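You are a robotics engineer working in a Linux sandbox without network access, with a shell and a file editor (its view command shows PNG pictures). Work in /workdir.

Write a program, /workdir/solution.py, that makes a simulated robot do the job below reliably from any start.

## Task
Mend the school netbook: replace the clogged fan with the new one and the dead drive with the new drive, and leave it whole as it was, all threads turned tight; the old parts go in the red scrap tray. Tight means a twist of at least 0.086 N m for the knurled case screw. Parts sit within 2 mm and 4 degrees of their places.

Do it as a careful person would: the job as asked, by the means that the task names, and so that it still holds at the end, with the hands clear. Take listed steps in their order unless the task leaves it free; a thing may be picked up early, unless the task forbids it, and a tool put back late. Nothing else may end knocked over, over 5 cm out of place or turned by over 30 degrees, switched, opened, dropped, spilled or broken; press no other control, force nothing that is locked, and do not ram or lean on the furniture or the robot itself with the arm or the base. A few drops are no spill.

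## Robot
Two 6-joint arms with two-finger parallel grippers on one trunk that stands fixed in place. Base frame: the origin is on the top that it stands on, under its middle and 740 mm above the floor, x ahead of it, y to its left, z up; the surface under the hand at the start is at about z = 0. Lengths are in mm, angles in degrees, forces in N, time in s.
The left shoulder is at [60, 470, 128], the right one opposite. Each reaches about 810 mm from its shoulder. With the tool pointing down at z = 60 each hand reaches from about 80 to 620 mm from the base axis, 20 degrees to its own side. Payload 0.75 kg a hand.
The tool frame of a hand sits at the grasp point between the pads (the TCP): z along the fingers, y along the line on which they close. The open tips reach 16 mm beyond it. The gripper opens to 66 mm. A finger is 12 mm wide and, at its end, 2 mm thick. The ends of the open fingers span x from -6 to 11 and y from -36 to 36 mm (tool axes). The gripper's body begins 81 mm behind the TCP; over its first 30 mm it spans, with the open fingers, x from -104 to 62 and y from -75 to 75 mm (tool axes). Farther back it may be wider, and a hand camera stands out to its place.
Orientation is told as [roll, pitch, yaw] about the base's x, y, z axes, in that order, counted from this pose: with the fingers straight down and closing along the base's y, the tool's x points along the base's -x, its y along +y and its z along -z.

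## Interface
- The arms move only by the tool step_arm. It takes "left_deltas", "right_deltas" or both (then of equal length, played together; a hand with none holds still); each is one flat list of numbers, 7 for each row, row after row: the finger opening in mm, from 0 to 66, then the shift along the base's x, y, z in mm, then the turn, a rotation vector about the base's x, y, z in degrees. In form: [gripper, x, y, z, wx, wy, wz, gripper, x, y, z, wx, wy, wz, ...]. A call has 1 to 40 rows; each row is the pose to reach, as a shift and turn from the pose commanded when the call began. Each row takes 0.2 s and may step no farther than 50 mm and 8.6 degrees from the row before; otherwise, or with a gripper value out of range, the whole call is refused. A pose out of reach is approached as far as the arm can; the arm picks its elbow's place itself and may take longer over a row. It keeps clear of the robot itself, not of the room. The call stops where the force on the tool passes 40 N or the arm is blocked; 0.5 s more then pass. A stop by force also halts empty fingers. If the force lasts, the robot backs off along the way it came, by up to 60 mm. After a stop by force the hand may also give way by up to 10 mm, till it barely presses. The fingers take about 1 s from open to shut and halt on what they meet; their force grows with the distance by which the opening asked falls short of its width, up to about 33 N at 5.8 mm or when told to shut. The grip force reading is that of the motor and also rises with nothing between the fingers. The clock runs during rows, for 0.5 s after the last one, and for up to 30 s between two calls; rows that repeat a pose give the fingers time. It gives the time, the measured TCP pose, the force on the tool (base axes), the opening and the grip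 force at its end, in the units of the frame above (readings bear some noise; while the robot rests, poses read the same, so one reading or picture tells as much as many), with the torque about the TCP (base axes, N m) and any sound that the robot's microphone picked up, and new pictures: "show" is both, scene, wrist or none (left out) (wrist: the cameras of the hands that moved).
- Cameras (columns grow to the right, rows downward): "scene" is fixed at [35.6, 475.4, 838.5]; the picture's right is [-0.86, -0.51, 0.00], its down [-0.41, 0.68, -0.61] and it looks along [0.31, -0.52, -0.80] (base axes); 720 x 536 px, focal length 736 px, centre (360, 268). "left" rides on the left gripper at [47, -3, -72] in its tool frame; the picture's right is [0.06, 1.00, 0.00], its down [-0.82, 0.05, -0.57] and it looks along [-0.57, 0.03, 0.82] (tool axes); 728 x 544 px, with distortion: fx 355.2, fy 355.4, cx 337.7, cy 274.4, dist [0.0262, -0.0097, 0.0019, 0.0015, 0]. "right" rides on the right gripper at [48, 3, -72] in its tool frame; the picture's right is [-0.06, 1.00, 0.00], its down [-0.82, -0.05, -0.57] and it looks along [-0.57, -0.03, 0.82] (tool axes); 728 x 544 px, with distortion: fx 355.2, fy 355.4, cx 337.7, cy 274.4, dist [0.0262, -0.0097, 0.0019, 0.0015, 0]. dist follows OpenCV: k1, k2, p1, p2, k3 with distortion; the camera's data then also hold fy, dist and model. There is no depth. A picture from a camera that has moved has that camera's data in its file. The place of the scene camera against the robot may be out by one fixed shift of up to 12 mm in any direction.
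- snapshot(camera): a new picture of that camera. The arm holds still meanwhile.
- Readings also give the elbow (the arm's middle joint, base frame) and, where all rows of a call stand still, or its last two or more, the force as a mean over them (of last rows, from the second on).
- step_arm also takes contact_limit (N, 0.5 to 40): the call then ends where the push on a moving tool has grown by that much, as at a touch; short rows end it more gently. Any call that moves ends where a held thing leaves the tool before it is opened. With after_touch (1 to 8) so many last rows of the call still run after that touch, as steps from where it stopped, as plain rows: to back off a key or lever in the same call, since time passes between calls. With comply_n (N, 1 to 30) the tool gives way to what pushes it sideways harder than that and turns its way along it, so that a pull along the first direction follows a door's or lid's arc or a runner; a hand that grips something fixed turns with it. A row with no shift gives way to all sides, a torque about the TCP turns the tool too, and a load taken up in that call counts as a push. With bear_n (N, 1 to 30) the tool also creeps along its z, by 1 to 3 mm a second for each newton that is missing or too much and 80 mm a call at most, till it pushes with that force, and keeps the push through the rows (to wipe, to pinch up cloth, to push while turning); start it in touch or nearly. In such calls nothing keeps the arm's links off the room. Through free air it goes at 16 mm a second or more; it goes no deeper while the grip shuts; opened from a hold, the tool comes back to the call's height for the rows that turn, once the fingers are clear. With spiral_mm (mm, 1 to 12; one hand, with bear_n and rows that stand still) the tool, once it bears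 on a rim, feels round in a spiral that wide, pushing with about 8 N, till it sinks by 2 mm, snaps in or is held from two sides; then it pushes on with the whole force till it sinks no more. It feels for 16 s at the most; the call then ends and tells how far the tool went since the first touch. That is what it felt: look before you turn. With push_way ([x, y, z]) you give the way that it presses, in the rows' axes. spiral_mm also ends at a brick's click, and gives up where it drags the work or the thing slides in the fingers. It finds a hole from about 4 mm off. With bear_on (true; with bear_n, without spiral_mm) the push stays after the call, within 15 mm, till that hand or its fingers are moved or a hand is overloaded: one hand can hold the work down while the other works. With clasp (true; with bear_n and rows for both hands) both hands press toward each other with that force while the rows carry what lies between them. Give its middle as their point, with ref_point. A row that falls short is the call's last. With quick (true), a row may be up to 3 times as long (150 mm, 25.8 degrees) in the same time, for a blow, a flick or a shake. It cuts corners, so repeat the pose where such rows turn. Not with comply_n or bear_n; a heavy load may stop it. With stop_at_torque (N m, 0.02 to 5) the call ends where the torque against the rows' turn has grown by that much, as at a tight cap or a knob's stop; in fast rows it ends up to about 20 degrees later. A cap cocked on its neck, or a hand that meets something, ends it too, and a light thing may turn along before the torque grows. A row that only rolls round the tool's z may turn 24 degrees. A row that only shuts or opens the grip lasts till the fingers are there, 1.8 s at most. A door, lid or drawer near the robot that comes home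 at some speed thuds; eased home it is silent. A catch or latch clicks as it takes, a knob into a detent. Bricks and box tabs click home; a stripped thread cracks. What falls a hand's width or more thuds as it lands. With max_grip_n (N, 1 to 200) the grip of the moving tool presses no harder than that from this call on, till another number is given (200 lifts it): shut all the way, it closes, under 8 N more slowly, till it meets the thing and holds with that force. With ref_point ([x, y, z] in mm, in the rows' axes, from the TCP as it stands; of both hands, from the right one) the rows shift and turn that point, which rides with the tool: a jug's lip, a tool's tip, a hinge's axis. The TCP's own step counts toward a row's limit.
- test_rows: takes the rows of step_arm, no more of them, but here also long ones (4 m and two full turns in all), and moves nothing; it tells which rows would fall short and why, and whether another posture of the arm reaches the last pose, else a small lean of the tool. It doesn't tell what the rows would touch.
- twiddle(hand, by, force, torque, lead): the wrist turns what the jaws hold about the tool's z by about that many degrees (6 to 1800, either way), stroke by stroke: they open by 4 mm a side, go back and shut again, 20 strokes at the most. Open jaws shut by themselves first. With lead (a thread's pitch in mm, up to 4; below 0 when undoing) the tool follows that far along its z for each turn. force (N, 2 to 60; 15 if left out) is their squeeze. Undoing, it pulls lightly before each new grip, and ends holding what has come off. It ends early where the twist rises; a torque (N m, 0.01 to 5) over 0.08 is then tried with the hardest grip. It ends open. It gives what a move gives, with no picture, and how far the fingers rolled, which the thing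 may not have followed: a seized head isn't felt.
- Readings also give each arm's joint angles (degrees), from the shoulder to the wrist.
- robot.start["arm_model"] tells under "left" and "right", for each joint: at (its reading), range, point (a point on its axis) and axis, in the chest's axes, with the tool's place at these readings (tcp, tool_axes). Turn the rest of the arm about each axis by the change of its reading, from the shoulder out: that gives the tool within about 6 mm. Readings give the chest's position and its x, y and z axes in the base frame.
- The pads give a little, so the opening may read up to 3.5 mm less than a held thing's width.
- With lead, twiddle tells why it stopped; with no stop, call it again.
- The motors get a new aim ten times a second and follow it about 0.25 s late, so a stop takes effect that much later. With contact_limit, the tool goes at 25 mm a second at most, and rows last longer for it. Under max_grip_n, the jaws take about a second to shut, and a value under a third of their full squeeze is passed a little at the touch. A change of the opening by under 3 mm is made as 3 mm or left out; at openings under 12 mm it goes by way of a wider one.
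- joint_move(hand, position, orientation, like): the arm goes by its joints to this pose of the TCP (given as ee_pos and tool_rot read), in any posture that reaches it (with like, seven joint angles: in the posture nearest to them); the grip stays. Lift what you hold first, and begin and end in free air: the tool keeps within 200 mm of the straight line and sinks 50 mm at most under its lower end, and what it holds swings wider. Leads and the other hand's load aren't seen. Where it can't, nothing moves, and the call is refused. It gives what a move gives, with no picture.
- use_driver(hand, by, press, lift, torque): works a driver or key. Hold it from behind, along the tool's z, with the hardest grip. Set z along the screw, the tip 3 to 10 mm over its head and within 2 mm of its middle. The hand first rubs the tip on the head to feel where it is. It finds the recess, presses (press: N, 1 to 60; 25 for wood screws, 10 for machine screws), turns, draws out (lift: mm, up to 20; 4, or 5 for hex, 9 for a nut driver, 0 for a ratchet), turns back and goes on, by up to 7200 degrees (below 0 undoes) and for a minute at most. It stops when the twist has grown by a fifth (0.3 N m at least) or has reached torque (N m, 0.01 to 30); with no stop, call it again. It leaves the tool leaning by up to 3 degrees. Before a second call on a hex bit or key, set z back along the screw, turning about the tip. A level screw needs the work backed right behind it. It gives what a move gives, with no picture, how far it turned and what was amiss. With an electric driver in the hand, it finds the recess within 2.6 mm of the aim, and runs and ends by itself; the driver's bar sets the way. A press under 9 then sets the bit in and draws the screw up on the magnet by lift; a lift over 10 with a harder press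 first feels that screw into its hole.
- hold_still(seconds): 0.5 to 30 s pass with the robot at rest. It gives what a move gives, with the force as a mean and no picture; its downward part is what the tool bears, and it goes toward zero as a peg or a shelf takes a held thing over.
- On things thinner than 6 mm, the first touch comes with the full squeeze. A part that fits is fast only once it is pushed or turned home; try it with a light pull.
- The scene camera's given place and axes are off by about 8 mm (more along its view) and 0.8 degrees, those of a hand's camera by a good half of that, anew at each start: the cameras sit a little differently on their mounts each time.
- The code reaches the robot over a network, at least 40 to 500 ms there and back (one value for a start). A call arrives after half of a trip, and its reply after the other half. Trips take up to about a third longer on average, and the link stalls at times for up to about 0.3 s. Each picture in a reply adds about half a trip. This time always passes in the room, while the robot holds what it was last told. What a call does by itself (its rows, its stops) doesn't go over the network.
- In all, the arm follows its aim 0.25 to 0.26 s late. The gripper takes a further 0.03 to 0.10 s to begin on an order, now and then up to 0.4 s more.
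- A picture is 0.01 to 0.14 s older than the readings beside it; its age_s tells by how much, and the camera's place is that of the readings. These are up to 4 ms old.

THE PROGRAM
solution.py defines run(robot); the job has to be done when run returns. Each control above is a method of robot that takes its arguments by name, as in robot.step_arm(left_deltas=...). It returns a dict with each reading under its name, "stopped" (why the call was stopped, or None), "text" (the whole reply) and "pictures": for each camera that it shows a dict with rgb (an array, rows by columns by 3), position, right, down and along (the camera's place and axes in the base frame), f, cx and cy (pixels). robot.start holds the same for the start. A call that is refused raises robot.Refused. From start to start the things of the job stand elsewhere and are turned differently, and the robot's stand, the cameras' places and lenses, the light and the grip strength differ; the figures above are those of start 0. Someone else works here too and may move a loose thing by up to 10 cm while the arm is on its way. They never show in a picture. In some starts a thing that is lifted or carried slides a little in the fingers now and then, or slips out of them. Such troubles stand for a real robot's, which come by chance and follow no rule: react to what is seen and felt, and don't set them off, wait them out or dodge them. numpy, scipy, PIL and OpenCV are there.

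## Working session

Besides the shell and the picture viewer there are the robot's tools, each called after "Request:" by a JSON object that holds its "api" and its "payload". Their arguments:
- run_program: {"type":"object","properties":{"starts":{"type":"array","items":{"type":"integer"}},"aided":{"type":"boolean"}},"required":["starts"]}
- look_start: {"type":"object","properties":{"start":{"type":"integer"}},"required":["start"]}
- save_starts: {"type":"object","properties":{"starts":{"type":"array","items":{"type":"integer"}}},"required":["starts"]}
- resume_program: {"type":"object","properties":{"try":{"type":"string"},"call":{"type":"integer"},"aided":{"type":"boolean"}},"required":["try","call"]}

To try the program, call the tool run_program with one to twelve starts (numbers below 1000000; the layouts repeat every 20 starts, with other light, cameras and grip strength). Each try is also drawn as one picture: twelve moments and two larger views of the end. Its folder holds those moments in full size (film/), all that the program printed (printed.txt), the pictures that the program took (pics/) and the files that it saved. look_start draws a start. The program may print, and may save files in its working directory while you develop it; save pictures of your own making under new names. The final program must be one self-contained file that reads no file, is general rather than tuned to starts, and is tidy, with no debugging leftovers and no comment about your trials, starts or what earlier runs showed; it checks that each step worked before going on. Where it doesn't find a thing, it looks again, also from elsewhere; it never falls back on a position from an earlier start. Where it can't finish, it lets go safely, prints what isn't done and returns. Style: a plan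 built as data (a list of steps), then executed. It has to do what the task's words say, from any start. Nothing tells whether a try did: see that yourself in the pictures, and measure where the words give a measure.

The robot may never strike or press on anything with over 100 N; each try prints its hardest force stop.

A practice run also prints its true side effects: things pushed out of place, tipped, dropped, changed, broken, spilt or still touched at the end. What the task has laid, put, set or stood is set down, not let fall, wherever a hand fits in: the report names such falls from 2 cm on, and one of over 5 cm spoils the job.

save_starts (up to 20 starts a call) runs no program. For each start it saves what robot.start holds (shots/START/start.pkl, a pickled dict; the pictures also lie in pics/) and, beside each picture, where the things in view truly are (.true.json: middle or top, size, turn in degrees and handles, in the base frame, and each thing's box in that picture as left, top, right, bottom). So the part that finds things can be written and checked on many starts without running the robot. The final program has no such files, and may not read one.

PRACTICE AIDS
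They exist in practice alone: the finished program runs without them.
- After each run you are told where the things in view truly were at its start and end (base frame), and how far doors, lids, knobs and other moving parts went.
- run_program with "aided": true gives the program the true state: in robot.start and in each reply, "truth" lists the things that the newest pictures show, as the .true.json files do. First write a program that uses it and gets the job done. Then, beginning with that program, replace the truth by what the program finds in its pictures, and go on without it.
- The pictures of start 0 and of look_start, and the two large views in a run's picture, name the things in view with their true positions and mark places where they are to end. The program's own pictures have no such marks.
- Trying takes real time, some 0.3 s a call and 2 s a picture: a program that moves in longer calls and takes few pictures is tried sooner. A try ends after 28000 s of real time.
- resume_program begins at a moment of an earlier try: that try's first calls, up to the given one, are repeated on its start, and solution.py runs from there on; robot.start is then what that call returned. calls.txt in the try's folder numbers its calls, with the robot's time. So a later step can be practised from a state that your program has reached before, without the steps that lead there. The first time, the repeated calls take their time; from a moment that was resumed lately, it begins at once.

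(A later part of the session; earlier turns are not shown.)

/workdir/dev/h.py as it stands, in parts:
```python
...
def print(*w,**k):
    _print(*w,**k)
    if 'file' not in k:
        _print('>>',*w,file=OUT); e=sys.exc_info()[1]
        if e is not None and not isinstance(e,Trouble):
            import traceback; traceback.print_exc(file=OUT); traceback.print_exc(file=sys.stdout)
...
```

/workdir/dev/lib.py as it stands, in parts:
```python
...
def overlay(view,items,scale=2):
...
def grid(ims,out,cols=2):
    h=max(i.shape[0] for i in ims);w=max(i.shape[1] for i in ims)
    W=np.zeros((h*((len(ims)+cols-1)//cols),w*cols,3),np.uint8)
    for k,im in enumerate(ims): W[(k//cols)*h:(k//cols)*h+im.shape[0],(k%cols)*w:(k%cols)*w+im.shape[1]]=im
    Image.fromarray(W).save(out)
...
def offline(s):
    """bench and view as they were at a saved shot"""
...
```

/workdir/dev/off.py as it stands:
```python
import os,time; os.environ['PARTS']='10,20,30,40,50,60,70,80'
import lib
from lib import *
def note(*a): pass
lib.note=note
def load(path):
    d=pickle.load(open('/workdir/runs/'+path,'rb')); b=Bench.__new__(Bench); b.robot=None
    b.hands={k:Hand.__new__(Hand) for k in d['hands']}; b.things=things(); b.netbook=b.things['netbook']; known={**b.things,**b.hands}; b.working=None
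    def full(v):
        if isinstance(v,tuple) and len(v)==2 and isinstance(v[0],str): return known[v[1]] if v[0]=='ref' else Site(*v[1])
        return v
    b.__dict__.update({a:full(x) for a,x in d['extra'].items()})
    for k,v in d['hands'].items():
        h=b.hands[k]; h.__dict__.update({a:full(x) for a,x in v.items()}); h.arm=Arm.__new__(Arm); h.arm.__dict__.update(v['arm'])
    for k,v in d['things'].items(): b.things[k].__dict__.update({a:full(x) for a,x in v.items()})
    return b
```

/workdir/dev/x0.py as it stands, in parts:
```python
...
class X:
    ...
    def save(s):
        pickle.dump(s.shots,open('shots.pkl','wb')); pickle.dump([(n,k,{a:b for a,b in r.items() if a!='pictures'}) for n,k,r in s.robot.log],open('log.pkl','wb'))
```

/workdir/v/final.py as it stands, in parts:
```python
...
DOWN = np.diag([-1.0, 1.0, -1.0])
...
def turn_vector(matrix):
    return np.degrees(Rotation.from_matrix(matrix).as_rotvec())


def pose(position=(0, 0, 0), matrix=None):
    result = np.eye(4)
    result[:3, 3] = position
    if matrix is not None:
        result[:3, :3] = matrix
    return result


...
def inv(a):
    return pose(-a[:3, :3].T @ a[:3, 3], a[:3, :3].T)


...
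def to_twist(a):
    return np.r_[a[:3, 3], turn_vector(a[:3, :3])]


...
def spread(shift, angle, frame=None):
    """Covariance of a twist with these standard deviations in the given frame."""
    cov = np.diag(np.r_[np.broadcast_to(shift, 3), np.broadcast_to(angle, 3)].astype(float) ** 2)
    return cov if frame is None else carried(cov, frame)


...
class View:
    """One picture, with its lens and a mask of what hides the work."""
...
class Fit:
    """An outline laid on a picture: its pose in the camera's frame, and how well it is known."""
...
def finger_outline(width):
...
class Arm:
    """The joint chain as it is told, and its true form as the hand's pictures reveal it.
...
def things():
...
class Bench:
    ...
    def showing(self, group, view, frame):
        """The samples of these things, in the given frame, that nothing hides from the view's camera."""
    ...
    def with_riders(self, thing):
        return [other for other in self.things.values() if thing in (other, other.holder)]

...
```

```bash
cd /workdir && cat src/30_model.py src/50_things.py
```

```text
# ---------------------------------------------------------------- the gripper as its camera sees it

TIP = 15.2


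def finger_edges(width, side):
    """Near edge, tip and far edge of one finger's silhouette, as functions of the tool's z."""
    def near(z):
        return np.array([9.26 + 0.208 * (11 - z), side * (width / 2 + 3.79 + 0.43 * (11 - z)), z])

    def far(z):
        return np.array([-2.8 - 0.362 * (11 - z), side * (width / 2 + 0.31 + 0.1 * (11 - z)), z])

    def tip(x):
        return np.array([x, side * (width / 2 - 0.07), TIP])
    return near, tip, far


def finger_outline(width):
    rows = []
    for side in (-1, 1):
        near, tip, far = finger_edges(width, side)
        for a, b, step in ((near(-17), near(10), 1.5), (tip(7), tip(0), 0.5), (far(10), far(-40), 2.0)):
            rows.append(line(a, b, DARK, 0.02, step) if side > 0 else line(b, a, DARK, 0.02, step))
    return np.vstack(rows)


def finger_mask(view, tool, width):
    mask = np.zeros_like(view.hidden)
    for side in (-1, 1):
        near, tip, far = finger_edges(width, side)
        out = np.array([0, side * 90.0, 0])
        corners = np.array([near(-31) + out, near(-31), near(TIP), tip(8.4), tip(-1.3), far(-75), far(-75) + out])
        rim = np.vstack([np.linspace(a, b, 12) for a, b in zip(corners, np.roll(corners, -1, 0))])
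        polygon = np.rint(view.project(moved(tool, rim))).astype(np.int32)
        cv2.fillPoly(mask, [polygon], 1)
        cv2.polylines(mask, [polygon], True, 1, 5)
    return mask


def behind(eye, points, frame, bounds):
    """Which points a box, given by its bounds in a frame, hides from the eye."""
    eye, points = moved(inv(frame), eye), moved(inv(frame), points)
    way = points - eye
    way = np.where(np.abs(way) < 1e-6, 1e-6, way)
    hits = (np.reshape(bounds, (3, 2)).T[:, None] - eye) / way
    enter, leave = hits.min(0).max(1), hits.max(0).min(1)
    return (enter < leave) & (leave > 0) & (enter < 1 - 0.3 / np.linalg.norm(way, axis=1))


# ---------------------------------------------------------------- the things of the job
# The bench frame has its origin on the table under the netbook's cleats, x away from the robot.
# A part's own frame lies in the middle of its underside. Bodies are boxes: x0, x1, y0, y1, z0, z1.

BOARD_TOP, FITTINGS_TOP = 12.0, 22.0
BOARD = np.vstack([box(-154.3, 144, -379, 379, BOARD_TOP, BLUE, 0.6, 12),
                   box(-146.9, 136.8, -371.9, 371.9, BOARD_TOP, STRIPE, 0.1, 10, 10),
                   line((-108.9, 42, 21.9), (-108.9, -42, 21.9), LIGHT, 0.3, 5),
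                   *[ring(-89.9, y, 22.15, radius, kind, 0.1, 16)
                     for y in (190.1, 245.1) for radius, kind in ((8.55, LIGHT), (3.97, DARK))]])
BOARD_BODIES = [(-154, 144, -379, 379, 0, 11.5), (-108.5, 108.5, -50, 50, 0, 21.5), (-30, 30, -142, 142, 0, 21.5),
                (-98.4, -81.4, 181.6, 198.6, 0, 21.5), (-98.4, -81.4, 236.6, 253.6, 0, 21.5)]
NETBOOK = np.vstack([box(-99, 99, -131.8, 131.8, 47.6, LIGHT, 1.0, 10, 15),
                     box(46.05, 90, -95, 95, 49.6, DARK, 0.2, 4, 2),
                     box(79, 88, -60, 80, 31.7, DARK, 0.2, 5, sides="n"),
                     box(-87.9, 40.95, -117.9, 117.9, 47.85, GROOVE, 0.25, 4, 3),
                     box(-75, 25, -88, 88, 47, DARK, 0.1, 3.5, 2),
                     *[ring(-68, y, 47, 2, DARK, 0.1, 10) for y in (-103, 103)]])
NETBOOK_BODIES = [(-97, 97, -130, 130, 12, 31), (-97, -76, -130, 130, 12, 46), (26, 45, -130, 130, 12, 46),
                  (91, 97, -130, 130, 12, 47), (-97, 97, 96, 130, 12, 46), (-97, 97, -130, -96, 12, 46)]
COVER = np.vstack([*[line((-39, y, 2.9), (-20, y, 2.9), GROOVE, 0.2, 6) for y in range(24, 73, 4)],
                   *[line((-41.5, y + 1, 2.9), (-41.5, y - 1, 2.9), DARK, 0.5) for y in range(24, 73, 4)],
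                   *[line((-17, y - 1, 2.9), (-17, y + 1, 2.9), DARK, 0.1) for y in range(24, 73, 4)],
                   box(-41, -17.5, 23.3, 72.7, 2.9, DARK, 0.4, 2, 1, "rl"),
                   box(-7.6, 7.6, -54.6, 54.6, 13.7, ANY, 0.4, 4, 4.5)])
COVER_SEAM = box(-64.5, 64.75, -118.05, 118.05, 3, GROOVE, 0.2, 4, 3)
COVER_EDGE = box(-64, 64, -117.5, 117.5, 3, ANY, 0.2, 6, 3)
COVER_ENDS = box(-64, 64, -117.5, 117.5, 3, ANY, 0.2, 3, 3, "rl")
BATTERY = np.vstack([box(-20, 20, -85, 85, 30.5, DARK, 0.1, step, 1, sides)
                     for step, sides in ((5, "nf"), (1.5, "rl"))])
BATTERY_EDGE = box(-26.6, 26.6, -93.9, 93.9, 29.5, LIGHT, 0.6, 12, 6)
SCREW = np.vstack([ring(0, 0, 18.3, 7.35, LIGHT, 0.15), ring(0, 0, 17.3, 8.85, KNURL, 0.25),
                   ring(0, 0, 8.5, 8.75, KNURL, 0.25)])
SCREW_SIDES = np.vstack([line((0, 8.8, 8.5), (0, 8.8, 17.3), KNURL, 0.25, 1.7),
                         line((0, -8.8, 17.3), (0, -8.8, 8.5), KNURL, 0.25, 1.7),
                         line((0, 1.9, 0), (0, 1.9, 7.5), ANY, 0.25, 1.8),
                         line((0, -1.9, 7.5), (0, -1.9, 0), ANY, 0.25, 1.8)])
SCREW_END = ring(0, 0, 0.5, 1.9, LIGHT, 0.4, 10)
HEAD = np.array([0, 0, 13.0])
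FACE = np.array([ring(0, 0, 0, radius, ANY)[:, :3] for radius in (1.2, 5.5)])
SCREW_BODIES = [(-a, a, -b, b, 8.6, 17.2) for a, b in ((8.3, 2.2), (7.4, 4.3), (6.1, 6.1), (4.3, 7.4), (2.2, 8.3))]
FAN = np.vstack([ring(0, -5, 9.85, 15.8, DARK, 0.1, 28), ring(0, -5, 9.85, 7, LIGHT, 0.3, 14)])
FAN_EDGE = box(-25.05, 25.05, -26, 18, 9.85, LIGHT, 0.12, 3, 4, "nrf")
FAN_FINS = np.vstack([line((22, 18.1, 9.85), (-22, 18.1, 9.85), LIGHT, 0.2),
                      line((-22, 18.1, 9.85), (22, 18.1, 9.85), RED, 0.5)])
DRIVE = box(-17, 17, -41.5, -37.4, 6.9, RED, 0.3)
DRIVE_EDGE = box(-26.7, 26.7, -35.6, 35.6, 7.9, LIGHT, 0.25, 3.5, 3)
DEAD_LABEL = np.vstack([box(10, 23, -30, 30, 7.9, DARK, 0.1, 3.5),
                        box(-23, 10, -30, 30, 7.9, LIGHT, 0.1, 3.5, 1, "nrl")])
NEW_LABEL = box(10.3, 23.1, -30.2, 29.8, 8, BLUE, 0.2, 3)
TRAY = box(-55.4, 55.4, -80.5, 80.5, 21, RED, 1.5, 6, 10)
TRAY_BODIES = [(-54, -52, -74, 74, 0, 19), (52, 54, -74, 74, 0, 19),
               (-49, 49, -79, -77, 0, 19), (-49, 49, 77, 79, 0, 19)]
GRIPPER_BODIES = [(-30, 25, -48, 48, -81, -27), (30, 72, -25, 25, -81, -60), (-104, 62, -75, 75, -200, -81)]


def gripper_bodies(width):
    near, _, far = finger_edges(width, 1)
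    levels = (TIP, 10, 5, 0, -7, -15, -27)
    return [(far(back)[0], near(back)[0], -near(back)[1], near(back)[1], back, front)
            for front, back in zip(levels, levels[1:])] + GRIPPER_BODIES


Site = namedtuple("Site", "base place depth play push pull", defaults=(0, 10, 3, 18))
Site.__doc__ = """A place for a part, in the frame of a base thing: how deep the part sinks into it and how far off
it may lie there (mm), and how hard it is pushed in and pulled out at the most (N)."""
SITES = {
    "battery bay": Site("netbook", flat(62.5, 0, 32), 18, 1.8, 16, 35),
    "cover recess": Site("netbook", flat(-23.5, 0, 47), 3, 1.8, 8, 12),
    "fan pocket": Site("netbook", flat(-25, 50, 36), 6, 1.8, 7, 16),
    "drive pocket": Site("netbook", flat(-25, -34.85, 36), 6, 1.8, 7, 16),
    "left hole": Site("netbook", flat(-68, 103, 46.8), 3.2, 2, 4, 10),
    "right hole": Site("netbook", flat(-68, -103, 46.8), 3.2, 2, 4, 10),
    "near holder": Site("board", flat(-89.9, 190.1, 14.8), 7.3, 2.5, 4, 14),
    "far holder": Site("board", flat(-89.9, 245.1, 14.8), 7.3, 2.5, 4, 14),
    "fan pedestal": Site("board", flat(65, -200, 20)),
    "drive pedestal": Site("board", flat(65, -301.7, 20)),
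    "tray's left half": Site("tray", flat(0, 42, 4)),
    "tray's right half": Site("tray", flat(0, -30, 4)),
    "board's free corner": Site("board", flat(-68, -265, BOARD_TOP)),
    "board's left end": Site("board", flat(-80, 315, BOARD_TOP)),
    "middle of the table": Site("table", flat(-205, 535, 0)),
    "table": Site("table", flat(-228, 300, 0, 20)),
}
THREAD, PITCH = 4.8, 0.8


class Thing:
    """Something on the bench: how it looks, what it hides, and where it is thought to be.

    Its place is given in the frame of its holder, which is a hand, another thing or, if None, the bench.
    It looks the same when turned by its period. Its outline has extra lines when it is loose, seated or held.
    For a find in a new place, the share sure of its outline in view has to show, and the share least of all of it.
    """
    sure, least = 0.75, 0.6

    def __init__(self, name, outline, bodies, place, period=360, loose=None, seated=None, held=None):
        self.name, self.bodies, self.place, self.holder, self.period = name, bodies, place, None, period
        self.astray, self.doubt, self.leads = False, RESTING, []
        self.looks = [outline if extra is None else np.vstack([outline, extra]) for extra in (loose, seated, held)]

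    @property
    def at(self):
        return self.place if self.holder is None else self.holder.at @ self.place

    @property
    def middle(self):
        return moved(self.at, np.reshape(self.bodies, (-1, 3, 2)).mean((0, 2)))

    @property
    def size(self):
        return np.ptp(cloud(self.bodies, np.inf), axis=0)

    @property
    def lies(self):
        """The ways to lie: level and turned any way, or turned a little and with one side propped up."""
        slopes = [np.eye(3)[axis] * np.degrees(np.arcsin(np.clip(rise / self.size[1 - axis], -0.8, 0.8)))
                  for axis in (0, 1) for rise in (-42, -20, 20, 42)]
        ways = [(yaw, (0, 0, 0)) for yaw in range(-self.period // 2, self.period // 2, 5)]
        ways += itertools.product(range(-30, 31, 6), slopes)
        return [turn((0, 0, heading(self.at) + yaw)) @ turn(slope) for yaw, slope in ways]

    @property
    def fallen(self):
        """Covariance of the pose about one of the lies."""
        return spread(2 + self.size / 45, (*(400 / self.size[1::-1]), 3), pose((0, 0, self.size[2])))

    @property
    def outline(self):
        loose, seated, held = self.looks
        return loose if self.holder is None else seated if self.holder.name == "netbook" else held

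    def seen_from(self, eye):
        """The outline for an eye at this point of the thing's own frame."""
        return self.outline

    def matches(self, view, fit):
        """Whether a fit of the thing's outline shows the thing."""
        return fit.share > 0.6 and len(fit.agreeing) >= min(24, 0.5 * len(self.outline))

    @staticmethod
    def alike(a, b):
        """Whether two sightings tell of the same pose."""
        off = difference(a, b)
        return np.linalg.norm(off[:3]) < 8 and np.linalg.norm(off[3:]) < 8

    @staticmethod
    def likeliest(finds):
        """The pose to believe, of several in the order of their merit."""
        return finds[0]

    def put(self, at, holder):
        self.place = at if holder is None else inv(holder.at) @ at
        self.holder = holder


class Part(Thing):
    """A thing that the hands move. It is gripped across its x at some height, with some room for the open fingers."""

    def __init__(self, name, outline, bodies, site, width, room, grip_height, **looks):
        super().__init__(name, outline, bodies, SITES[site].place, **looks)
        self.site, self.width, self.grip_height = SITES[site], width, grip_height
        self.opening = min(OPEN, width + room)

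    @property
    def top(self):
        return moved(self.at, self.outline[:, :3])[:, 2].max()


class Screw(Part):
    """A knurled screw, with the holder in which it waits. Its outline changes with the side that it shows."""
    sure, least = 0.78, 0.43
    fallen = spread(1.2, (7, 7, 0.1), pose(HEAD))

    def __init__(self, name, site, stand):
        super().__init__(name, SCREW, SCREW_BODIES, site, 17, 13, 10.8)
        self.stand = SITES[stand]
        self.place = shifted(self.place, z=-THREAD)

    def matches(self, view, fit):
        """An empty holder has much the same outline, but a bore in its face that is darker than any shadow."""
        eye = inv(fit.at)[:3, 3] - HEAD
        face = FACE + HEAD + (0, 0, 5 * np.sign(eye[2]))
        inner, outer = view.sample(view.project(moved(fit.at, face))).mean(-1)
        shade = np.percentile(outer, 20 if fit.share > 0.85 else 50)
        plain = np.median(inner) > 0.8 * shade or abs(eye[2]) < 0.45 * np.linalg.norm(eye)
        return plain and fit.share > 0.5 and len(fit.agreeing) > 15

    @staticmethod
    def alike(a, b):
        return np.linalg.norm(moved(a, HEAD) - moved(b, HEAD)) < 6 and a[:3, 2] @ b[:3, 2] > 0.94

    @staticmethod
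    def likeliest(finds):
        """A screw that lies on its cap may pass for an upright one, but not the other way round."""
        first = finds[0]
        upturned = [at for at in finds if tilt(at) > 150 and np.linalg.norm(moved(at - first, HEAD)) < 15]
        return upturned[0] if upturned and tilt(first) < 15 else first

    def seen_from(self, eye):
        x, y, z = eye - HEAD
        aside = np.hypot(x, y)
        cap, top, bottom = SCREW.reshape(3, -1, 8).copy()
        near = top[:, :2] @ (x, y) > 8.8 ** 2
        cap[near, 2] -= 0.8 * aside / np.hypot(aside, z)
        if z < 0:
            rims = np.vstack([top[near], bottom[~near]])
            if -z > 1.2 * aside:
                bottom[:, 6] = ANY
                rims = np.vstack([top[near], bottom[~near], SCREW_END])
            rims[:, 3:6] *= -1
        else:
            far = top[~near] if z > 0.6 * aside else top[:0]
            cap[~near, 6] = LIGHT if z > 0.6 * aside else ANY
            rims = np.vstack([cap, far, bottom[near]])
        sides = SCREW_SIDES[(SCREW_SIDES[:, 2] > 8.5) | ((8.5 - SCREW_SIDES[:, 2]) * aside > 8.8 * z)]
        sides = placed(flat(0, 0, 0, np.degrees(np.arctan2(y, x))), sides)
        return np.vstack([rims, sides]) if aside > 0.4 * abs(z) else rims


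def tipped(middle, yaw, angle):
    """The pose of a screw whose head's middle is here, turned by yaw and then tipped about its x."""
    return pose(middle, turn((0, 0, yaw)) @ turn((angle, 0, 0))) @ pose(-HEAD)


# How far a fallen screw may be tipped, and how high the middle of its head then lies.
LIES = {0: 13.0, 42: 9.2, 90: 8.8, 180: 5.3}


def edges(edge):
    """A part's edge is lighter than its pocket or its pedestal, but not than all that it may come to lie on."""
    loose = edge.copy()
    loose[:, 6] = ANY
    return dict(loose=loose, seated=edge, held=edge)


def things():
    fan = dict(bodies=[(-25, 25, -26, 25, 0, 6)], width=50, room=8, grip_height=1.8, **edges(FAN_EDGE))
    drive = dict(bodies=[(-26, 26, -35, 35, 0, 6.5)], width=54, room=8, grip_height=1.8, **edges(DRIVE_EDGE))
    found = {thing.name: thing for thing in [
        Thing("table", np.zeros((0, 8)), [], np.eye(4)),
        Thing("board", BOARD, BOARD_BODIES, np.eye(4)),
        Thing("netbook", NETBOOK, NETBOOK_BODIES, np.eye(4)),
        Thing("tray", TRAY, TRAY_BODIES, flat(45, 260, BOARD_TOP), period=180),
        Part("cover", COVER, [(-65.5, 65.5, -119, 119, -0.5, 2.6), (-7, 7, -54, 54, 0, 13)], "cover recess",
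             16, 20, 4.8, loose=COVER_EDGE, seated=COVER_SEAM, held=COVER_ENDS),
        Part("battery", BATTERY, [(-28, 29, -96, 96, 17, 28.5), (-15, 26, -93, 93, 0, 18)], "battery bay",
             54, 12, 20, period=180, loose=BATTERY_EDGE, held=BATTERY_EDGE),
        Screw("left screw", "left hole", "far holder"),
        Screw("right screw", "right hole", "near holder"),
        Part("clogged fan", FAN, site="fan pocket", **fan),
        Part("dead drive", np.vstack([DRIVE, DEAD_LABEL]), site="drive pocket", **drive),
        Part("new fan", np.vstack([FAN, FAN_FINS]), site="fan pedestal", **fan),
        Part("new drive", np.vstack([DRIVE, NEW_LABEL]), site="drive pedestal", **drive)]}
    for part in found.values():
        if isinstance(part, Part):
            part.holder = found[part.site.base]
    return found
```

```bash
cd /workdir && cat > dev/t50.py <<'E'
from off import *
ims=[]
for run,h in (('047_start200','left'),('047_start210','left')):
    S=pickle.load(open(f'runs/{run}/shots.pkl','rb'))
    L=pickle.load(open(f'runs/{run}/log.pkl','rb'))
    b=load(f'{run}/cp/1.pkl')
    for k,hd in b.hands.items():
        print(run,k,'mount',hd.mount[:3,3],turn_vector(hd.mount[:3,:3])); print(hd.arm.twists)
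    for i in (0,1,2,6):
        s=S[i]; bb,v=offline(s)
        ol=bb.showing([bb.things['board']]+bb.with_riders(bb.netbook),v,np.eye(4))
        im=overlay(v,[(ol,inv(v.camera),None),(finger_outline(s['width']),inv(s['mount']),np.arange(len(finger_outline(s['width']))))],1)
        ims.append(im)
grid(ims[:4],'v/a.png',2); grid(ims[4:],'v/b.png',2)
E
python3 dev/t50.py
```

```text
047_start200 left mount [ 47.64  -6.1  -76.03] [-28.28 -26.89  83.3 ]
[[ -1.92 -14.8    1.58   0.77  -0.92  -0.15]
 [  0.08  -0.07  -0.02   0.03  -0.02   0.06]
 [  0.05  -0.05   0.     0.03   0.01  -0.09]
 [  0.09  -0.11   0.    -0.    -0.05  -0.31]
 [ -0.05  -0.21  -0.1   -0.01  -0.03  -3.72]
 [  0.11  -0.12  -0.05   0.     0.     1.62]
 [  0.2    0.29   0.12   0.01  -0.02  -0.44]
 [ -0.12   0.25   0.17  -0.02  -0.     0.05]]
047_start200 right mount [ 46.46   8.7  -71.74] [-26.37 -28.59  90.18]
[[ 2.55 -6.57  0.08  0.05 -0.06 -0.56]
 [-0.01  0.02  0.    0.    0.   -0.08]
 [-0.03  0.01  0.01  0.    0.01  0.08]
 [-0.06  0.04  0.01  0.   -0.01  0.23]
 [-0.02  0.02 -0.06 -0.   -0.    1.92]
 [-0.02 -0.02  0.02  0.    0.    0.19]
 [-0.01 -0.11 -0.02  0.01 -0.02  0.67]
 [ 0.03  0.1  -0.   -0.02  0.01  0.01]]
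047_start210 left mount [ 40.23  -1.71 -70.12] [-28.35 -26.4   83.31]
[[ 7.78 -2.43  2.19 -0.26  1.49  0.6 ]
 [ 0.   -0.02 -0.03 -0.03  0.   -0.09]
 [ 0.08 -0.1   0.02 -0.04  0.    0.38]
 [ 0.    0.03  0.02 -0.01 -0.03  0.46]
 [ 0.02  0.04  0.01  0.   -0.02  5.05]
 [ 0.02 -0.03  0.02 -0.03 -0.    0.63]
 [ 0.   -0.01  0.03  0.03  0.02  0.96]
 [ 0.    0.15 -0.05 -0.03  0.01  0.04]]
047_start210 right mount [ 42.14   6.07 -67.88] [-26.62 -28.46  90.31]
[[  3.39 -14.04  -2.76   0.14   0.17   3.07]
 [  0.03   0.04  -0.04  -0.    -0.01   0.19]
 [ -0.03   0.08   0.06   0.01  -0.01  -0.27]
 [ -0.     0.01   0.06  -0.     0.    -0.25]
 [ -0.06   0.03  -0.    -0.     0.    -0.91]
 [ -0.01   0.06   0.06   0.01   0.    -0.68]
 [  0.08   0.05   0.06  -0.02  -0.     3.67]
 [ -0.12   0.05   0.07   0.01  -0.03  -0.01]]
```

View /workdir/v/a.png

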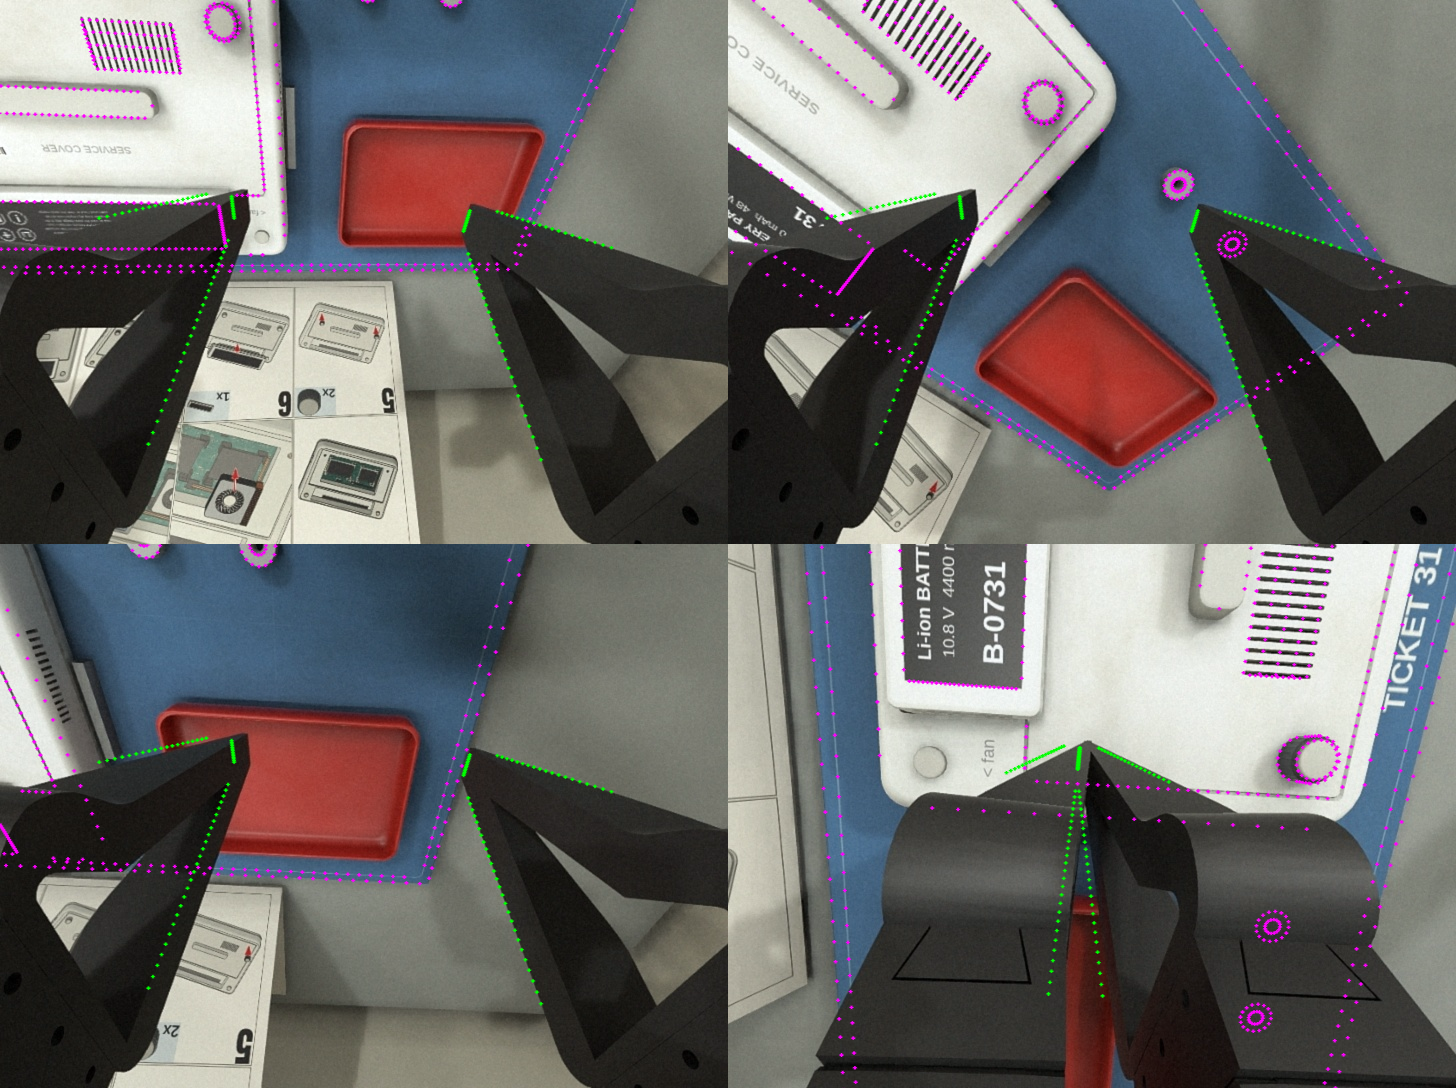

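View /workdir/v/b.png

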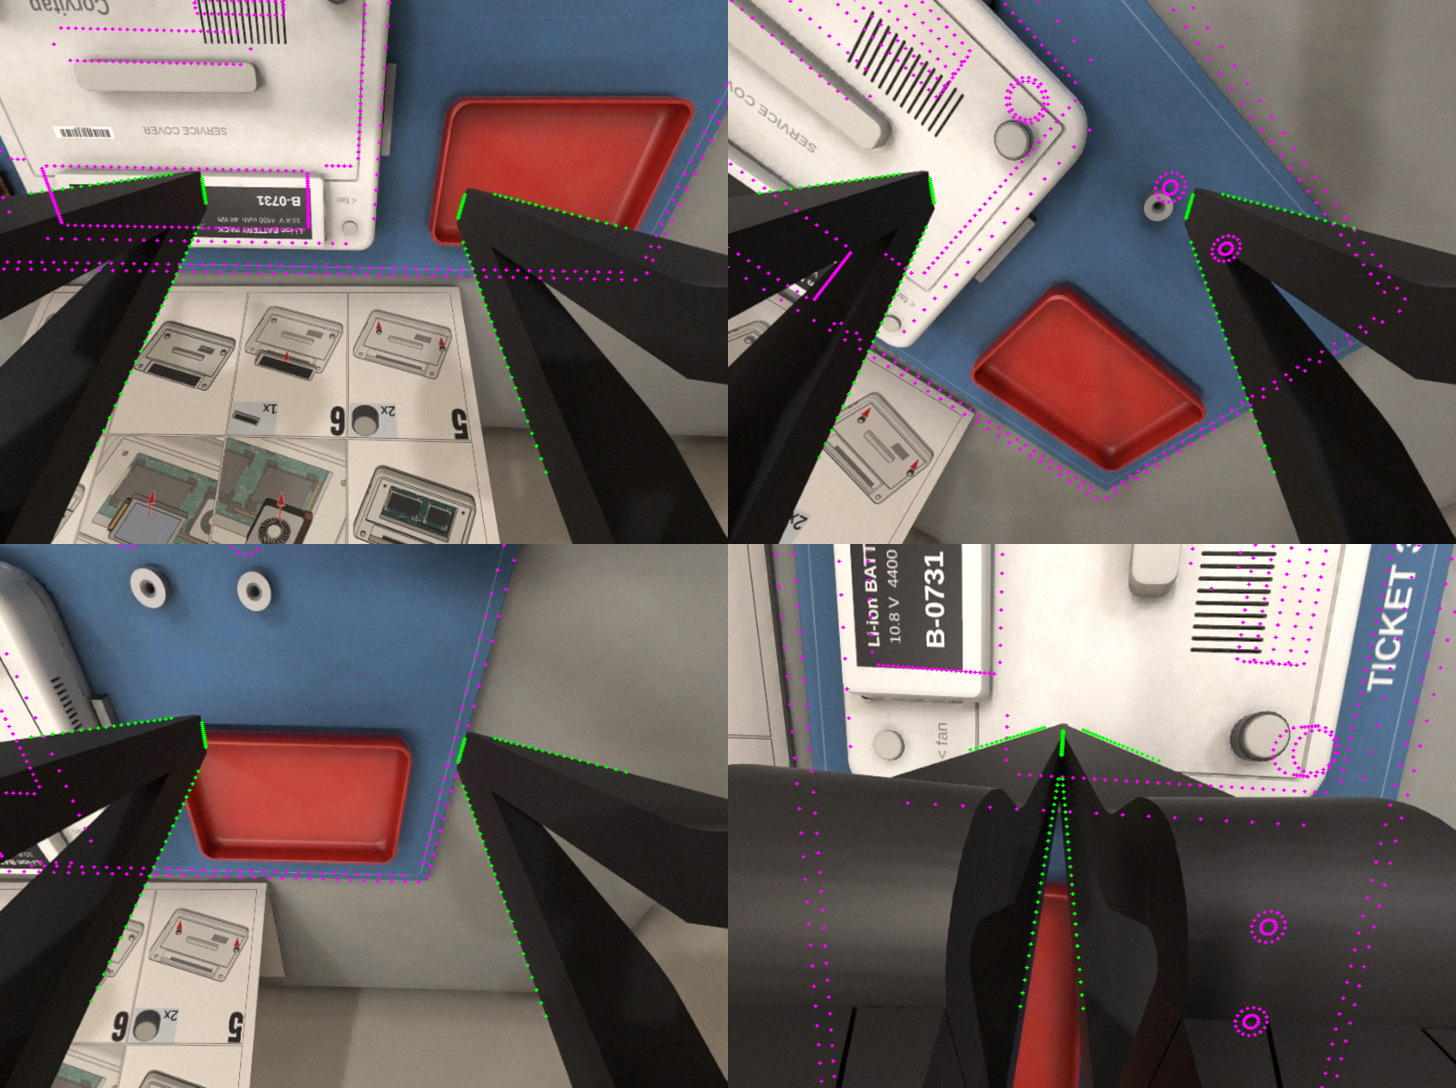

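```bash
cd /workdir; ls shots | wc -l; ls shots/100; cat dev/t25.py; nproc; cat src/10_geom.py | sed -n 1,100p
```

```text
100
pics
start.pkl
from off import *
import lib
from multiprocessing import Pool
cv2.setNumThreads(1)
class R:
    def __init__(s,k): s.start=pickle.load(open(f'/workdir/shots/{k}/start.pkl','rb'))
    def snapshot(s,camera): return s.start
def one(k):
    N=[]
    lib.note=lambda tag,*a: N.append(a[2:])
    r=R(k); b=Bench(r); ok=b.find_board()
    T={t['name']:t for c in('scene','left','right') for t in (lambda d:d if isinstance(d,list) else d.get('things',d))(json.load(open(f'/workdir/shots/{k}/pics/000_{c}.true.json')))}
    n=T['school netbook']; c=np.r_[n.get('centre',n.get('middle'))[:2],0]
    e=to_twist(inv(b.hands['left'].arm.base))[[0,1,5]]-c
    out=[k,*e]
    for h in b.hands.values():
        v=b.view(h); f=b.fit_landmarks(v,STILL); out+=[v.fixed,f.share,len(f.agreeing)]
    return out+[x[1] for x in N]+[np.linalg.norm(x[3][:2]-c[:2]) for x in N]
ks=sorted(int(k) for k in os.listdir('/workdir/shots'))
with Pool(2) as p: A=np.array(p.map(one,ks),float)
print('k ex ey eyaw | fixed share n L | R | shares s l r | errs s l r')
print('min',A.min(0)); print('std',A.std(0)); print('max',A.max(0))
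bad=(A[:,[5,8]].min(1)<0.85)|(A[:,10:13].min(1)<0.6)|(A[:,11:13].min(1)<0.85)|(A[:,13:].max(1)>45)
print(A[bad])
2
import itertools
from collections import namedtuple
from operator import itemgetter

import cv2
import numpy as np
from scipy.ndimage import gaussian_filter1d, maximum_filter1d
from scipy.spatial.transform import Rotation

# ---------------------------------------------------------------- geometry
# Poses are 4x4 matrices in mm. A twist is [shift in mm, rotation vector in degrees].

DOWN = np.diag([-1.0, 1.0, -1.0])


def turn(vector):
    return Rotation.from_rotvec(np.radians(np.asarray(vector, float))).as_matrix()


def turn_vector(matrix):
    return np.degrees(Rotation.from_matrix(matrix).as_rotvec())


def pose(position=(0, 0, 0), matrix=None):
    result = np.eye(4)
    result[:3, 3] = position
    if matrix is not None:
        result[:3, :3] = matrix
    return result


def flat(x, y, z=0.0, yaw=0.0):
    return pose((x, y, z), turn((0, 0, yaw)))


def inv(a):
    return pose(-a[:3, :3].T @ a[:3, 3], a[:3, :3].T)


def moved(a, points):
    return np.asarray(points, float) @ a[:3, :3].T + a[:3, 3]


def from_twist(twist):
    return pose(twist[:3], turn(twist[3:]))


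def to_twist(a):
    return np.r_[a[:3, 3], turn_vector(a[:3, :3])]


def difference(a, b):
    """Shift and turn that take pose b to pose a."""
    return np.r_[a[:3, 3] - b[:3, 3], turn_vector(a[:3, :3] @ b[:3, :3].T)]


def shifted(a, x=0.0, y=0.0, z=0.0):
    return pose((x, y, z)) @ a


def heading(a):
    return np.degrees(np.arctan2(a[1, 0], a[0, 0]))


def tilt(a):
    return np.degrees(np.arccos(np.clip(a[2, 2], -1, 1)))


def wrap(angle, period=360.0):
    return (angle + period / 2) % period - period / 2


def skew(v):
    return np.array([[0, -v[2], v[1]], [v[2], 0, -v[0]], [-v[1], v[0], 0.0]])


def adjoint(a):
    """Carries a twist from the frame a into the frame in which a is given."""
    result = np.zeros((6, 6))
    result[:3, :3] = result[3:, 3:] = a[:3, :3]
    result[:3, 3:] = skew(a[:3, 3]) @ a[:3, :3] * np.pi / 180
    return result


def cloud(bodies, spacing):
    """Points all through some boxes, each given by its bounds."""
    grids = [np.meshgrid(*[np.linspace(a, b, 2 + int((b - a) / spacing)) for a, b in np.reshape(body, (3, 2))])
             for body in bodies]
    return np.vstack([np.reshape(grid, (3, -1)).T for grid in grids])


def spread(shift, angle, frame=None):
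    """Covariance of a twist with these standard deviations in the given frame."""
    cov = np.diag(np.r_[np.broadcast_to(shift, 3), np.broadcast_to(angle, 3)].astype(float) ** 2)
    return cov if frame is None else carried(cov, frame)


def carried(cov, frame):
    return adjoint(frame) @ cov @ adjoint(frame).T
```

Request:
{"api": "save_starts", "payload": {"starts": [200,210,300,301,302,303,304,305,306,307,308,309,310,311,312,313,314,315,316,317]}}

```text
shots/200: start.pkl, pics/000_scene.true.json, pics/000_right.true.json, pics/000_left.true.json
shots/210: start.pkl, pics/000_scene.true.json, pics/000_right.true.json, pics/000_left.true.json
shots/300: start.pkl, pics/000_scene.true.json, pics/000_right.true.json, pics/000_left.true.json
shots/301: start.pkl, pics/000_scene.true.json, pics/000_right.true.json, pics/000_left.true.json
shots/302: start.pkl, pics/000_scene.true.json, pics/000_right.true.json, pics/000_left.true.json
shots/303: start.pkl, pics/000_scene.true.json, pics/000_right.true.json, pics/000_left.true.json
shots/304: start.pkl, pics/000_scene.true.json, pics/000_right.true.json, pics/000_left.true.json
shots/305: start.pkl, pics/000_scene.true.json, pics/000_right.true.json, pics/000_left.true.json
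shots/306: start.pkl, pics/000_scene.true.json, pics/000_right.true.json, pics/000_left.true.json
shots/307: start.pkl, pics/000_scene.true.json, pics/000_right.true.json, pics/000_left.true.json
shots/308: start.pkl, pics/000_scene.true.json, pics/000_right.true.json, pics/000_left.true.json
shots/309: start.pkl, pics/000_scene.true.json, pics/000_right.true.json, pics/000_left.true.json
shots/310: start.pkl, pics/000_scene.true.json, pics/000_right.true.json, pics/000_left.true.json
shots/311: start.pkl, pics/000_scene.true.json, pics/000_right.true.json, pics/000_left.true.json
shots/312: start.pkl, pics/000_scene.true.json, pics/000_right.true.json, pics/000_left.true.json
shots/313: start.pkl, pics/000_scene.true.json, pics/000_right.true.json, pics/000_left.true.json
shots/314: start.pkl, pics/000_scene.true.json, pics/000_right.true.json, pics/000_left.true.json
shots/315: start.pkl, pics/000_scene.true.json, pics/000_right.true.json, pics/000_left.true.json
shots/316: start.pkl, pics/000_scene.true.json, pics/000_right.true.json, pics/000_left.true.json
shots/317: start.pkl, pics/000_scene.true.json, pics/000_right.true.json, pics/000_left.true.json
```

Request:
{"api": "save_starts", "payload": {"starts": [318,319,320,321,322,323,324,325,326,327,328,329,330,331,332,333,334,335,336,337]}}

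```text
shots/318: start.pkl, pics/000_scene.true.json, pics/000_right.true.json, pics/000_left.true.json
shots/319: start.pkl, pics/000_scene.true.json, pics/000_right.true.json, pics/000_left.true.json
shots/320: start.pkl, pics/000_scene.true.json, pics/000_right.true.json, pics/000_left.true.json
shots/321: start.pkl, pics/000_scene.true.json, pics/000_right.true.json, pics/000_left.true.json
shots/322: start.pkl, pics/000_scene.true.json, pics/000_right.true.json, pics/000_left.true.json
shots/323: start.pkl, pics/000_scene.true.json, pics/000_right.true.json, pics/000_left.true.json
shots/324: start.pkl, pics/000_scene.true.json, pics/000_right.true.json, pics/000_left.true.json
shots/325: start.pkl, pics/000_scene.true.json, pics/000_right.true.json, pics/000_left.true.json
shots/326: start.pkl, pics/000_scene.true.json, pics/000_right.true.json, pics/000_left.true.json
shots/327: start.pkl, pics/000_scene.true.json, pics/000_right.true.json, pics/000_left.true.json
shots/328: start.pkl, pics/000_scene.true.json, pics/000_right.true.json, pics/000_left.true.json
shots/329: start.pkl, pics/000_scene.true.json, pics/000_right.true.json, pics/000_left.true.json
shots/330: start.pkl, pics/000_scene.true.json, pics/000_right.true.json, pics/000_left.true.json
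shots/331: start.pkl, pics/000_scene.true.json, pics/000_right.true.json, pics/000_left.true.json
shots/332: start.pkl, pics/000_scene.true.json, pics/000_right.true.json, pics/000_left.true.json
shots/333: start.pkl, pics/000_scene.true.json, pics/000_right.true.json, pics/000_left.true.json
shots/334: start.pkl, pics/000_scene.true.json, pics/000_right.true.json, pics/000_left.true.json
shots/335: start.pkl, pics/000_scene.true.json, pics/000_right.true.json, pics/000_left.true.json
shots/336: start.pkl, pics/000_scene.true.json, pics/000_right.true.json, pics/000_left.true.json
shots/337: start.pkl, pics/000_scene.true.json, pics/000_right.true.json, pics/000_left.true.json
```

Request:
{"api": "save_starts", "payload": {"starts": [338,339,340,341,342,343,344,345,346,347,348,349,350,351,352,353,354,355,356,357]}}

```text
shots/338: start.pkl, pics/000_scene.true.json, pics/000_right.true.json, pics/000_left.true.json
shots/339: start.pkl, pics/000_scene.true.json, pics/000_right.true.json, pics/000_left.true.json
shots/340: start.pkl, pics/000_scene.true.json, pics/000_right.true.json, pics/000_left.true.json
shots/341: start.pkl, pics/000_scene.true.json, pics/000_right.true.json, pics/000_left.true.json
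shots/342: start.pkl, pics/000_scene.true.json, pics/000_right.true.json, pics/000_left.true.json
shots/343: start.pkl, pics/000_scene.true.json, pics/000_right.true.json, pics/000_left.true.json
shots/344: start.pkl, pics/000_scene.true.json, pics/000_right.true.json, pics/000_left.true.json
shots/345: start.pkl, pics/000_scene.true.json, pics/000_right.true.json, pics/000_left.true.json
shots/346: start.pkl, pics/000_scene.true.json, pics/000_right.true.json, pics/000_left.true.json
shots/347: start.pkl, pics/000_scene.true.json, pics/000_right.true.json, pics/000_left.true.json
shots/348: start.pkl, pics/000_scene.true.json, pics/000_right.true.json, pics/000_left.true.json
shots/349: start.pkl, pics/000_scene.true.json, pics/000_right.true.json, pics/000_left.true.json
shots/350: start.pkl, pics/000_scene.true.json, pics/000_right.true.json, pics/000_left.true.json
shots/351: start.pkl, pics/000_scene.true.json, pics/000_right.true.json, pics/000_left.true.json
shots/352: start.pkl, pics/000_scene.true.json, pics/000_right.true.json, pics/000_left.true.json
shots/353: start.pkl, pics/000_scene.true.json, pics/000_right.true.json, pics/000_left.true.json
shots/354: start.pkl, pics/000_scene.true.json, pics/000_right.true.json, pics/000_left.true.json
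shots/355: start.pkl, pics/000_scene.true.json, pics/000_right.true.json, pics/000_left.true.json
shots/356: start.pkl, pics/000_scene.true.json, pics/000_right.true.json, pics/000_left.true.json
shots/357: start.pkl, pics/000_scene.true.json, pics/000_right.true.json, pics/000_left.true.json
```

Request:
{"api": "save_starts", "payload": {"starts": [358,359,360,361,362,363,364,365,366,367,368,369,370,371,372,373,374,375,376,377]}}

```text
shots/358: start.pkl, pics/000_scene.true.json, pics/000_right.true.json, pics/000_left.true.json
shots/359: start.pkl, pics/000_scene.true.json, pics/000_right.true.json, pics/000_left.true.json
shots/360: start.pkl, pics/000_scene.true.json, pics/000_right.true.json, pics/000_left.true.json
shots/361: start.pkl, pics/000_scene.true.json, pics/000_right.true.json, pics/000_left.true.json
shots/362: start.pkl, pics/000_scene.true.json, pics/000_right.true.json, pics/000_left.true.json
shots/363: start.pkl, pics/000_scene.true.json, pics/000_right.true.json, pics/000_left.true.json
shots/364: start.pkl, pics/000_scene.true.json, pics/000_right.true.json, pics/000_left.true.json
shots/365: start.pkl, pics/000_scene.true.json, pics/000_right.true.json, pics/000_left.true.json
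shots/366: start.pkl, pics/000_scene.true.json, pics/000_right.true.json, pics/000_left.true.json
shots/367: start.pkl, pics/000_scene.true.json, pics/000_right.true.json, pics/000_left.true.json
shots/368: start.pkl, pics/000_scene.true.json, pics/000_right.true.json, pics/000_left.true.json
shots/369: start.pkl, pics/000_scene.true.json, pics/000_right.true.json, pics/000_left.true.json
shots/370: start.pkl, pics/000_scene.true.json, pics/000_right.true.json, pics/000_left.true.json
shots/371: start.pkl, pics/000_scene.true.json, pics/000_right.true.json, pics/000_left.true.json
shots/372: start.pkl, pics/000_scene.true.json, pics/000_right.true.json, pics/000_left.true.json
shots/373: start.pkl, pics/000_scene.true.json, pics/000_right.true.json, pics/000_left.true.json
shots/374: start.pkl, pics/000_scene.true.json, pics/000_right.true.json, pics/000_left.true.json
shots/375: start.pkl, pics/000_scene.true.json, pics/000_right.true.json, pics/000_left.true.json
shots/376: start.pkl, pics/000_scene.true.json, pics/000_right.true.json, pics/000_left.true.json
shots/377: start.pkl, pics/000_scene.true.json, pics/000_right.true.json, pics/000_left.true.json
```

Request:
{"api": "save_starts", "payload": {"starts": [378,379,380,381,382,383,384,385,386,387,388,389,390,391,392,393,394,395,396,397]}}

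```text
shots/378: start.pkl, pics/000_scene.true.json, pics/000_right.true.json, pics/000_left.true.json
shots/379: start.pkl, pics/000_scene.true.json, pics/000_right.true.json, pics/000_left.true.json
shots/380: start.pkl, pics/000_scene.true.json, pics/000_right.true.json, pics/000_left.true.json
shots/381: start.pkl, pics/000_scene.true.json, pics/000_right.true.json, pics/000_left.true.json
shots/382: start.pkl, pics/000_scene.true.json, pics/000_right.true.json, pics/000_left.true.json
shots/383: start.pkl, pics/000_scene.true.json, pics/000_right.true.json, pics/000_left.true.json
shots/384: start.pkl, pics/000_scene.true.json, pics/000_right.true.json, pics/000_left.true.json
shots/385: start.pkl, pics/000_scene.true.json, pics/000_right.true.json, pics/000_left.true.json
shots/386: start.pkl, pics/000_scene.true.json, pics/000_right.true.json, pics/000_left.true.json
shots/387: start.pkl, pics/000_scene.true.json, pics/000_right.true.json, pics/000_left.true.json
shots/388: start.pkl, pics/000_scene.true.json, pics/000_right.true.json, pics/000_left.true.json
shots/389: start.pkl, pics/000_scene.true.json, pics/000_right.true.json, pics/000_left.true.json
shots/390: start.pkl, pics/000_scene.true.json, pics/000_right.true.json, pics/000_left.true.json
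shots/391: start.pkl, pics/000_scene.true.json, pics/000_right.true.json, pics/000_left.true.json
shots/392: start.pkl, pics/000_scene.true.json, pics/000_right.true.json, pics/000_left.true.json
shots/393: start.pkl, pics/000_scene.true.json, pics/000_right.true.json, pics/000_left.true.json
shots/394: start.pkl, pics/000_scene.true.json, pics/000_right.true.json, pics/000_left.true.json
shots/395: start.pkl, pics/000_scene.true.json, pics/000_right.true.json, pics/000_left.true.json
shots/396: start.pkl, pics/000_scene.true.json, pics/000_right.true.json, pics/000_left.true.json
shots/397: start.pkl, pics/000_scene.true.json, pics/000_right.true.json, pics/000_left.true.json
```

```bash
cd /workdir && cat > dev/t51.py <<'E'
from off import *
from multiprocessing import Pool
cv2.setNumThreads(1)
def one(k):
    st=pickle.load(open(f'/workdir/shots/{k}/start.pkl','rb')); out=[]
    for name in('left','right'):
        arm=Arm(st['arm_model'][name],pose(st['chest position'],np.array(st['chest axes']).T))
        tool=pose(st[name+'_ee_pos'],Rotation.from_euler('xyz',st[name+'_tool_rot'],degrees=True).as_matrix()@DOWN)
        v=View(st['pictures'][name]); m=inv(tool)@v.told
        ol=finger_outline(st[name+'_width'])
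        f=Fit(v,ol,inv(m),spread(4,.5,m))
        fs=[Fit(v,ol,inv(m@pose(o)),spread(4,.5,m)) for o in itertools.product((-6,0,6),(-6,0,6),(-10,0,10))]
        g=max(fs,key=Fit.merit)
        out.append([k,name=='right',f.share,g.share,np.linalg.norm(inv(f.at)[:3,3]-inv(g.at)[:3,3]),*to_twist(inv(m)@inv(g.at)),*inv(g.at)[:3,3],sum(x.share>.97*g.share for x in fs)])
    return out
ks=sorted(int(k) for k in os.listdir('/workdir/shots'))
with Pool(2) as p: A=np.array(p.map(one,ks),float).reshape(-1,15)
np.save('v/t51.npy',A); np.set_printoptions(precision=2,floatmode='fixed')
print(len(A)); print('min',A.min(0)); print('mean',A.mean(0)); print('std',A.std(0)); print('max',A.max(0))
print(A[(A[:,2]<.85)|(A[:,4]>1.2)])
E
time python3 dev/t51.py
```

```text
Still running in the background as job /tmp/bash_jobs.1000/0320cf7a4c39 (pid 15242).
```

```bash
cd /workdir; cat /tmp/bash_jobs.1000/0320cf7a4c39/rc 2>/dev/null; cat /tmp/bash_jobs.1000/0320cf7a4c39/stdout /tmp/bash_jobs.1000/0320cf7a4c39/stderr; ps aux | grep t51 | head; ls shots | wc -l
```

```text
0
400
min [  0.00   0.00   0.48   0.79   0.00  -8.02  -8.84 -17.41  -0.74  -0.91  -0.84  35.85 -11.46 -83.73   1.00]
mean [228.83   0.50   0.93   0.94   0.10  -0.21  -0.04  -0.37  -0.02  -0.01  -0.00  47.68  -0.21 -72.19  20.55]
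std [125.76   0.50   0.06   0.04   0.84   2.85   2.71   5.55   0.27   0.30   0.30   3.76   4.24   4.70   4.00]
max [397.00   1.00   1.00   1.00  13.34   7.20   7.37  16.86   0.91   0.90   0.85  58.03  10.08 -55.95  27.00]
[[ 15.00   0.00   0.85   0.86   0.29   0.33  -1.33  -1.48   0.12   0.24  -0.65  49.03  -3.26 -71.97  27.00]
 [108.00   1.00   0.76   0.79   0.92   0.26   1.70  -2.13   0.49  -0.02  -0.13  47.35   2.95 -75.08  20.00]
 [110.00   1.00   0.79   0.79   0.04  -2.77   1.22  -7.23   0.15   0.24   0.17  50.81   0.43 -79.02  18.00]
 [140.00   1.00   0.84   0.84   0.04   1.71  -2.81   4.43   0.01  -0.39  -0.29  47.24   4.35 -67.06  18.00]
 [155.00   1.00   0.79   0.79   0.05  -0.54  -0.01  -3.92   0.08  -0.21  -0.05  49.58   2.62 -75.10  26.00]
 [163.00   0.00   0.50   0.99   5.44   1.16  -3.21  16.86  -0.12  -0.22   0.09  39.64  -1.53 -55.95   9.00]
 [168.00   1.00   0.81   0.81   0.05   3.45   4.95  -0.29  -0.08   0.08  -0.52  43.77   5.78 -75.55  17.00]
 [177.00   0.00   0.84   0.86   0.07  -2.05  -3.52   6.51   0.25   0.48  -0.22  46.48  -4.50 -64.13   9.00]
 [200.00   0.00   0.64   0.95   8.90  -7.23   3.96 -12.53  -0.52   0.17  -0.49  50.74  -9.42 -83.73  11.00]
 [300.00   0.00   0.85   0.86   0.03  -0.12   2.65  -5.50  -0.25   0.21   0.13  49.27  -3.09 -77.61  18.00]
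 [308.00   1.00   0.81   0.81   0.10  -4.87   1.10   1.24  -0.15  -0.27  -0.36  45.94  -1.77 -72.31  15.00]
 [320.00   0.00   0.83   0.87   0.10  -2.20   2.64   1.50  -0.03   0.39   0.06  44.43  -4.42 -71.78   1.00]
 [320.00   1.00   0.83   0.84   0.03  -1.24  -0.57   0.56   0.17  -0.39   0.11  47.70   1.82 -71.32  24.00]
 [331.00   1.00   0.85   0.85   0.04   2.84  -4.41   3.76   0.91   0.50  -0.07  48.75   5.66 -66.47  18.00]
 [359.00   1.00   0.85   0.85   0.03  -0.71   2.10 -16.87  -0.18  -0.31  -0.17  52.02   1.96 -82.96  11.00]
 [371.00   0.00   0.84   0.85   0.03   1.17   2.31   1.47   0.03   0.05   0.19  44.11  -2.05 -71.35  25.00]
 [371.00   1.00   0.81   0.84   0.11  -2.68   0.41  -1.41  -0.31  -0.07  -0.32  47.90   0.41 -73.96   4.00]
 [390.00   1.00   0.85   0.86   0.03   2.59  -1.32  -0.48  -0.33  -0.28   0.72  48.69   5.55 -71.95  26.00]
 [396.00   1.00   0.48   1.00  13.34   1.25   5.30  12.76  -0.28  -0.03   0.03  35.85   3.53 -65.07  11.00]]

real	9m53.877s
user	19m14.356s
sys	0m1.475s
agent    15402  0.0  0.0   4320  2588 ?        S    16:37   0:00 grep t51
200
```

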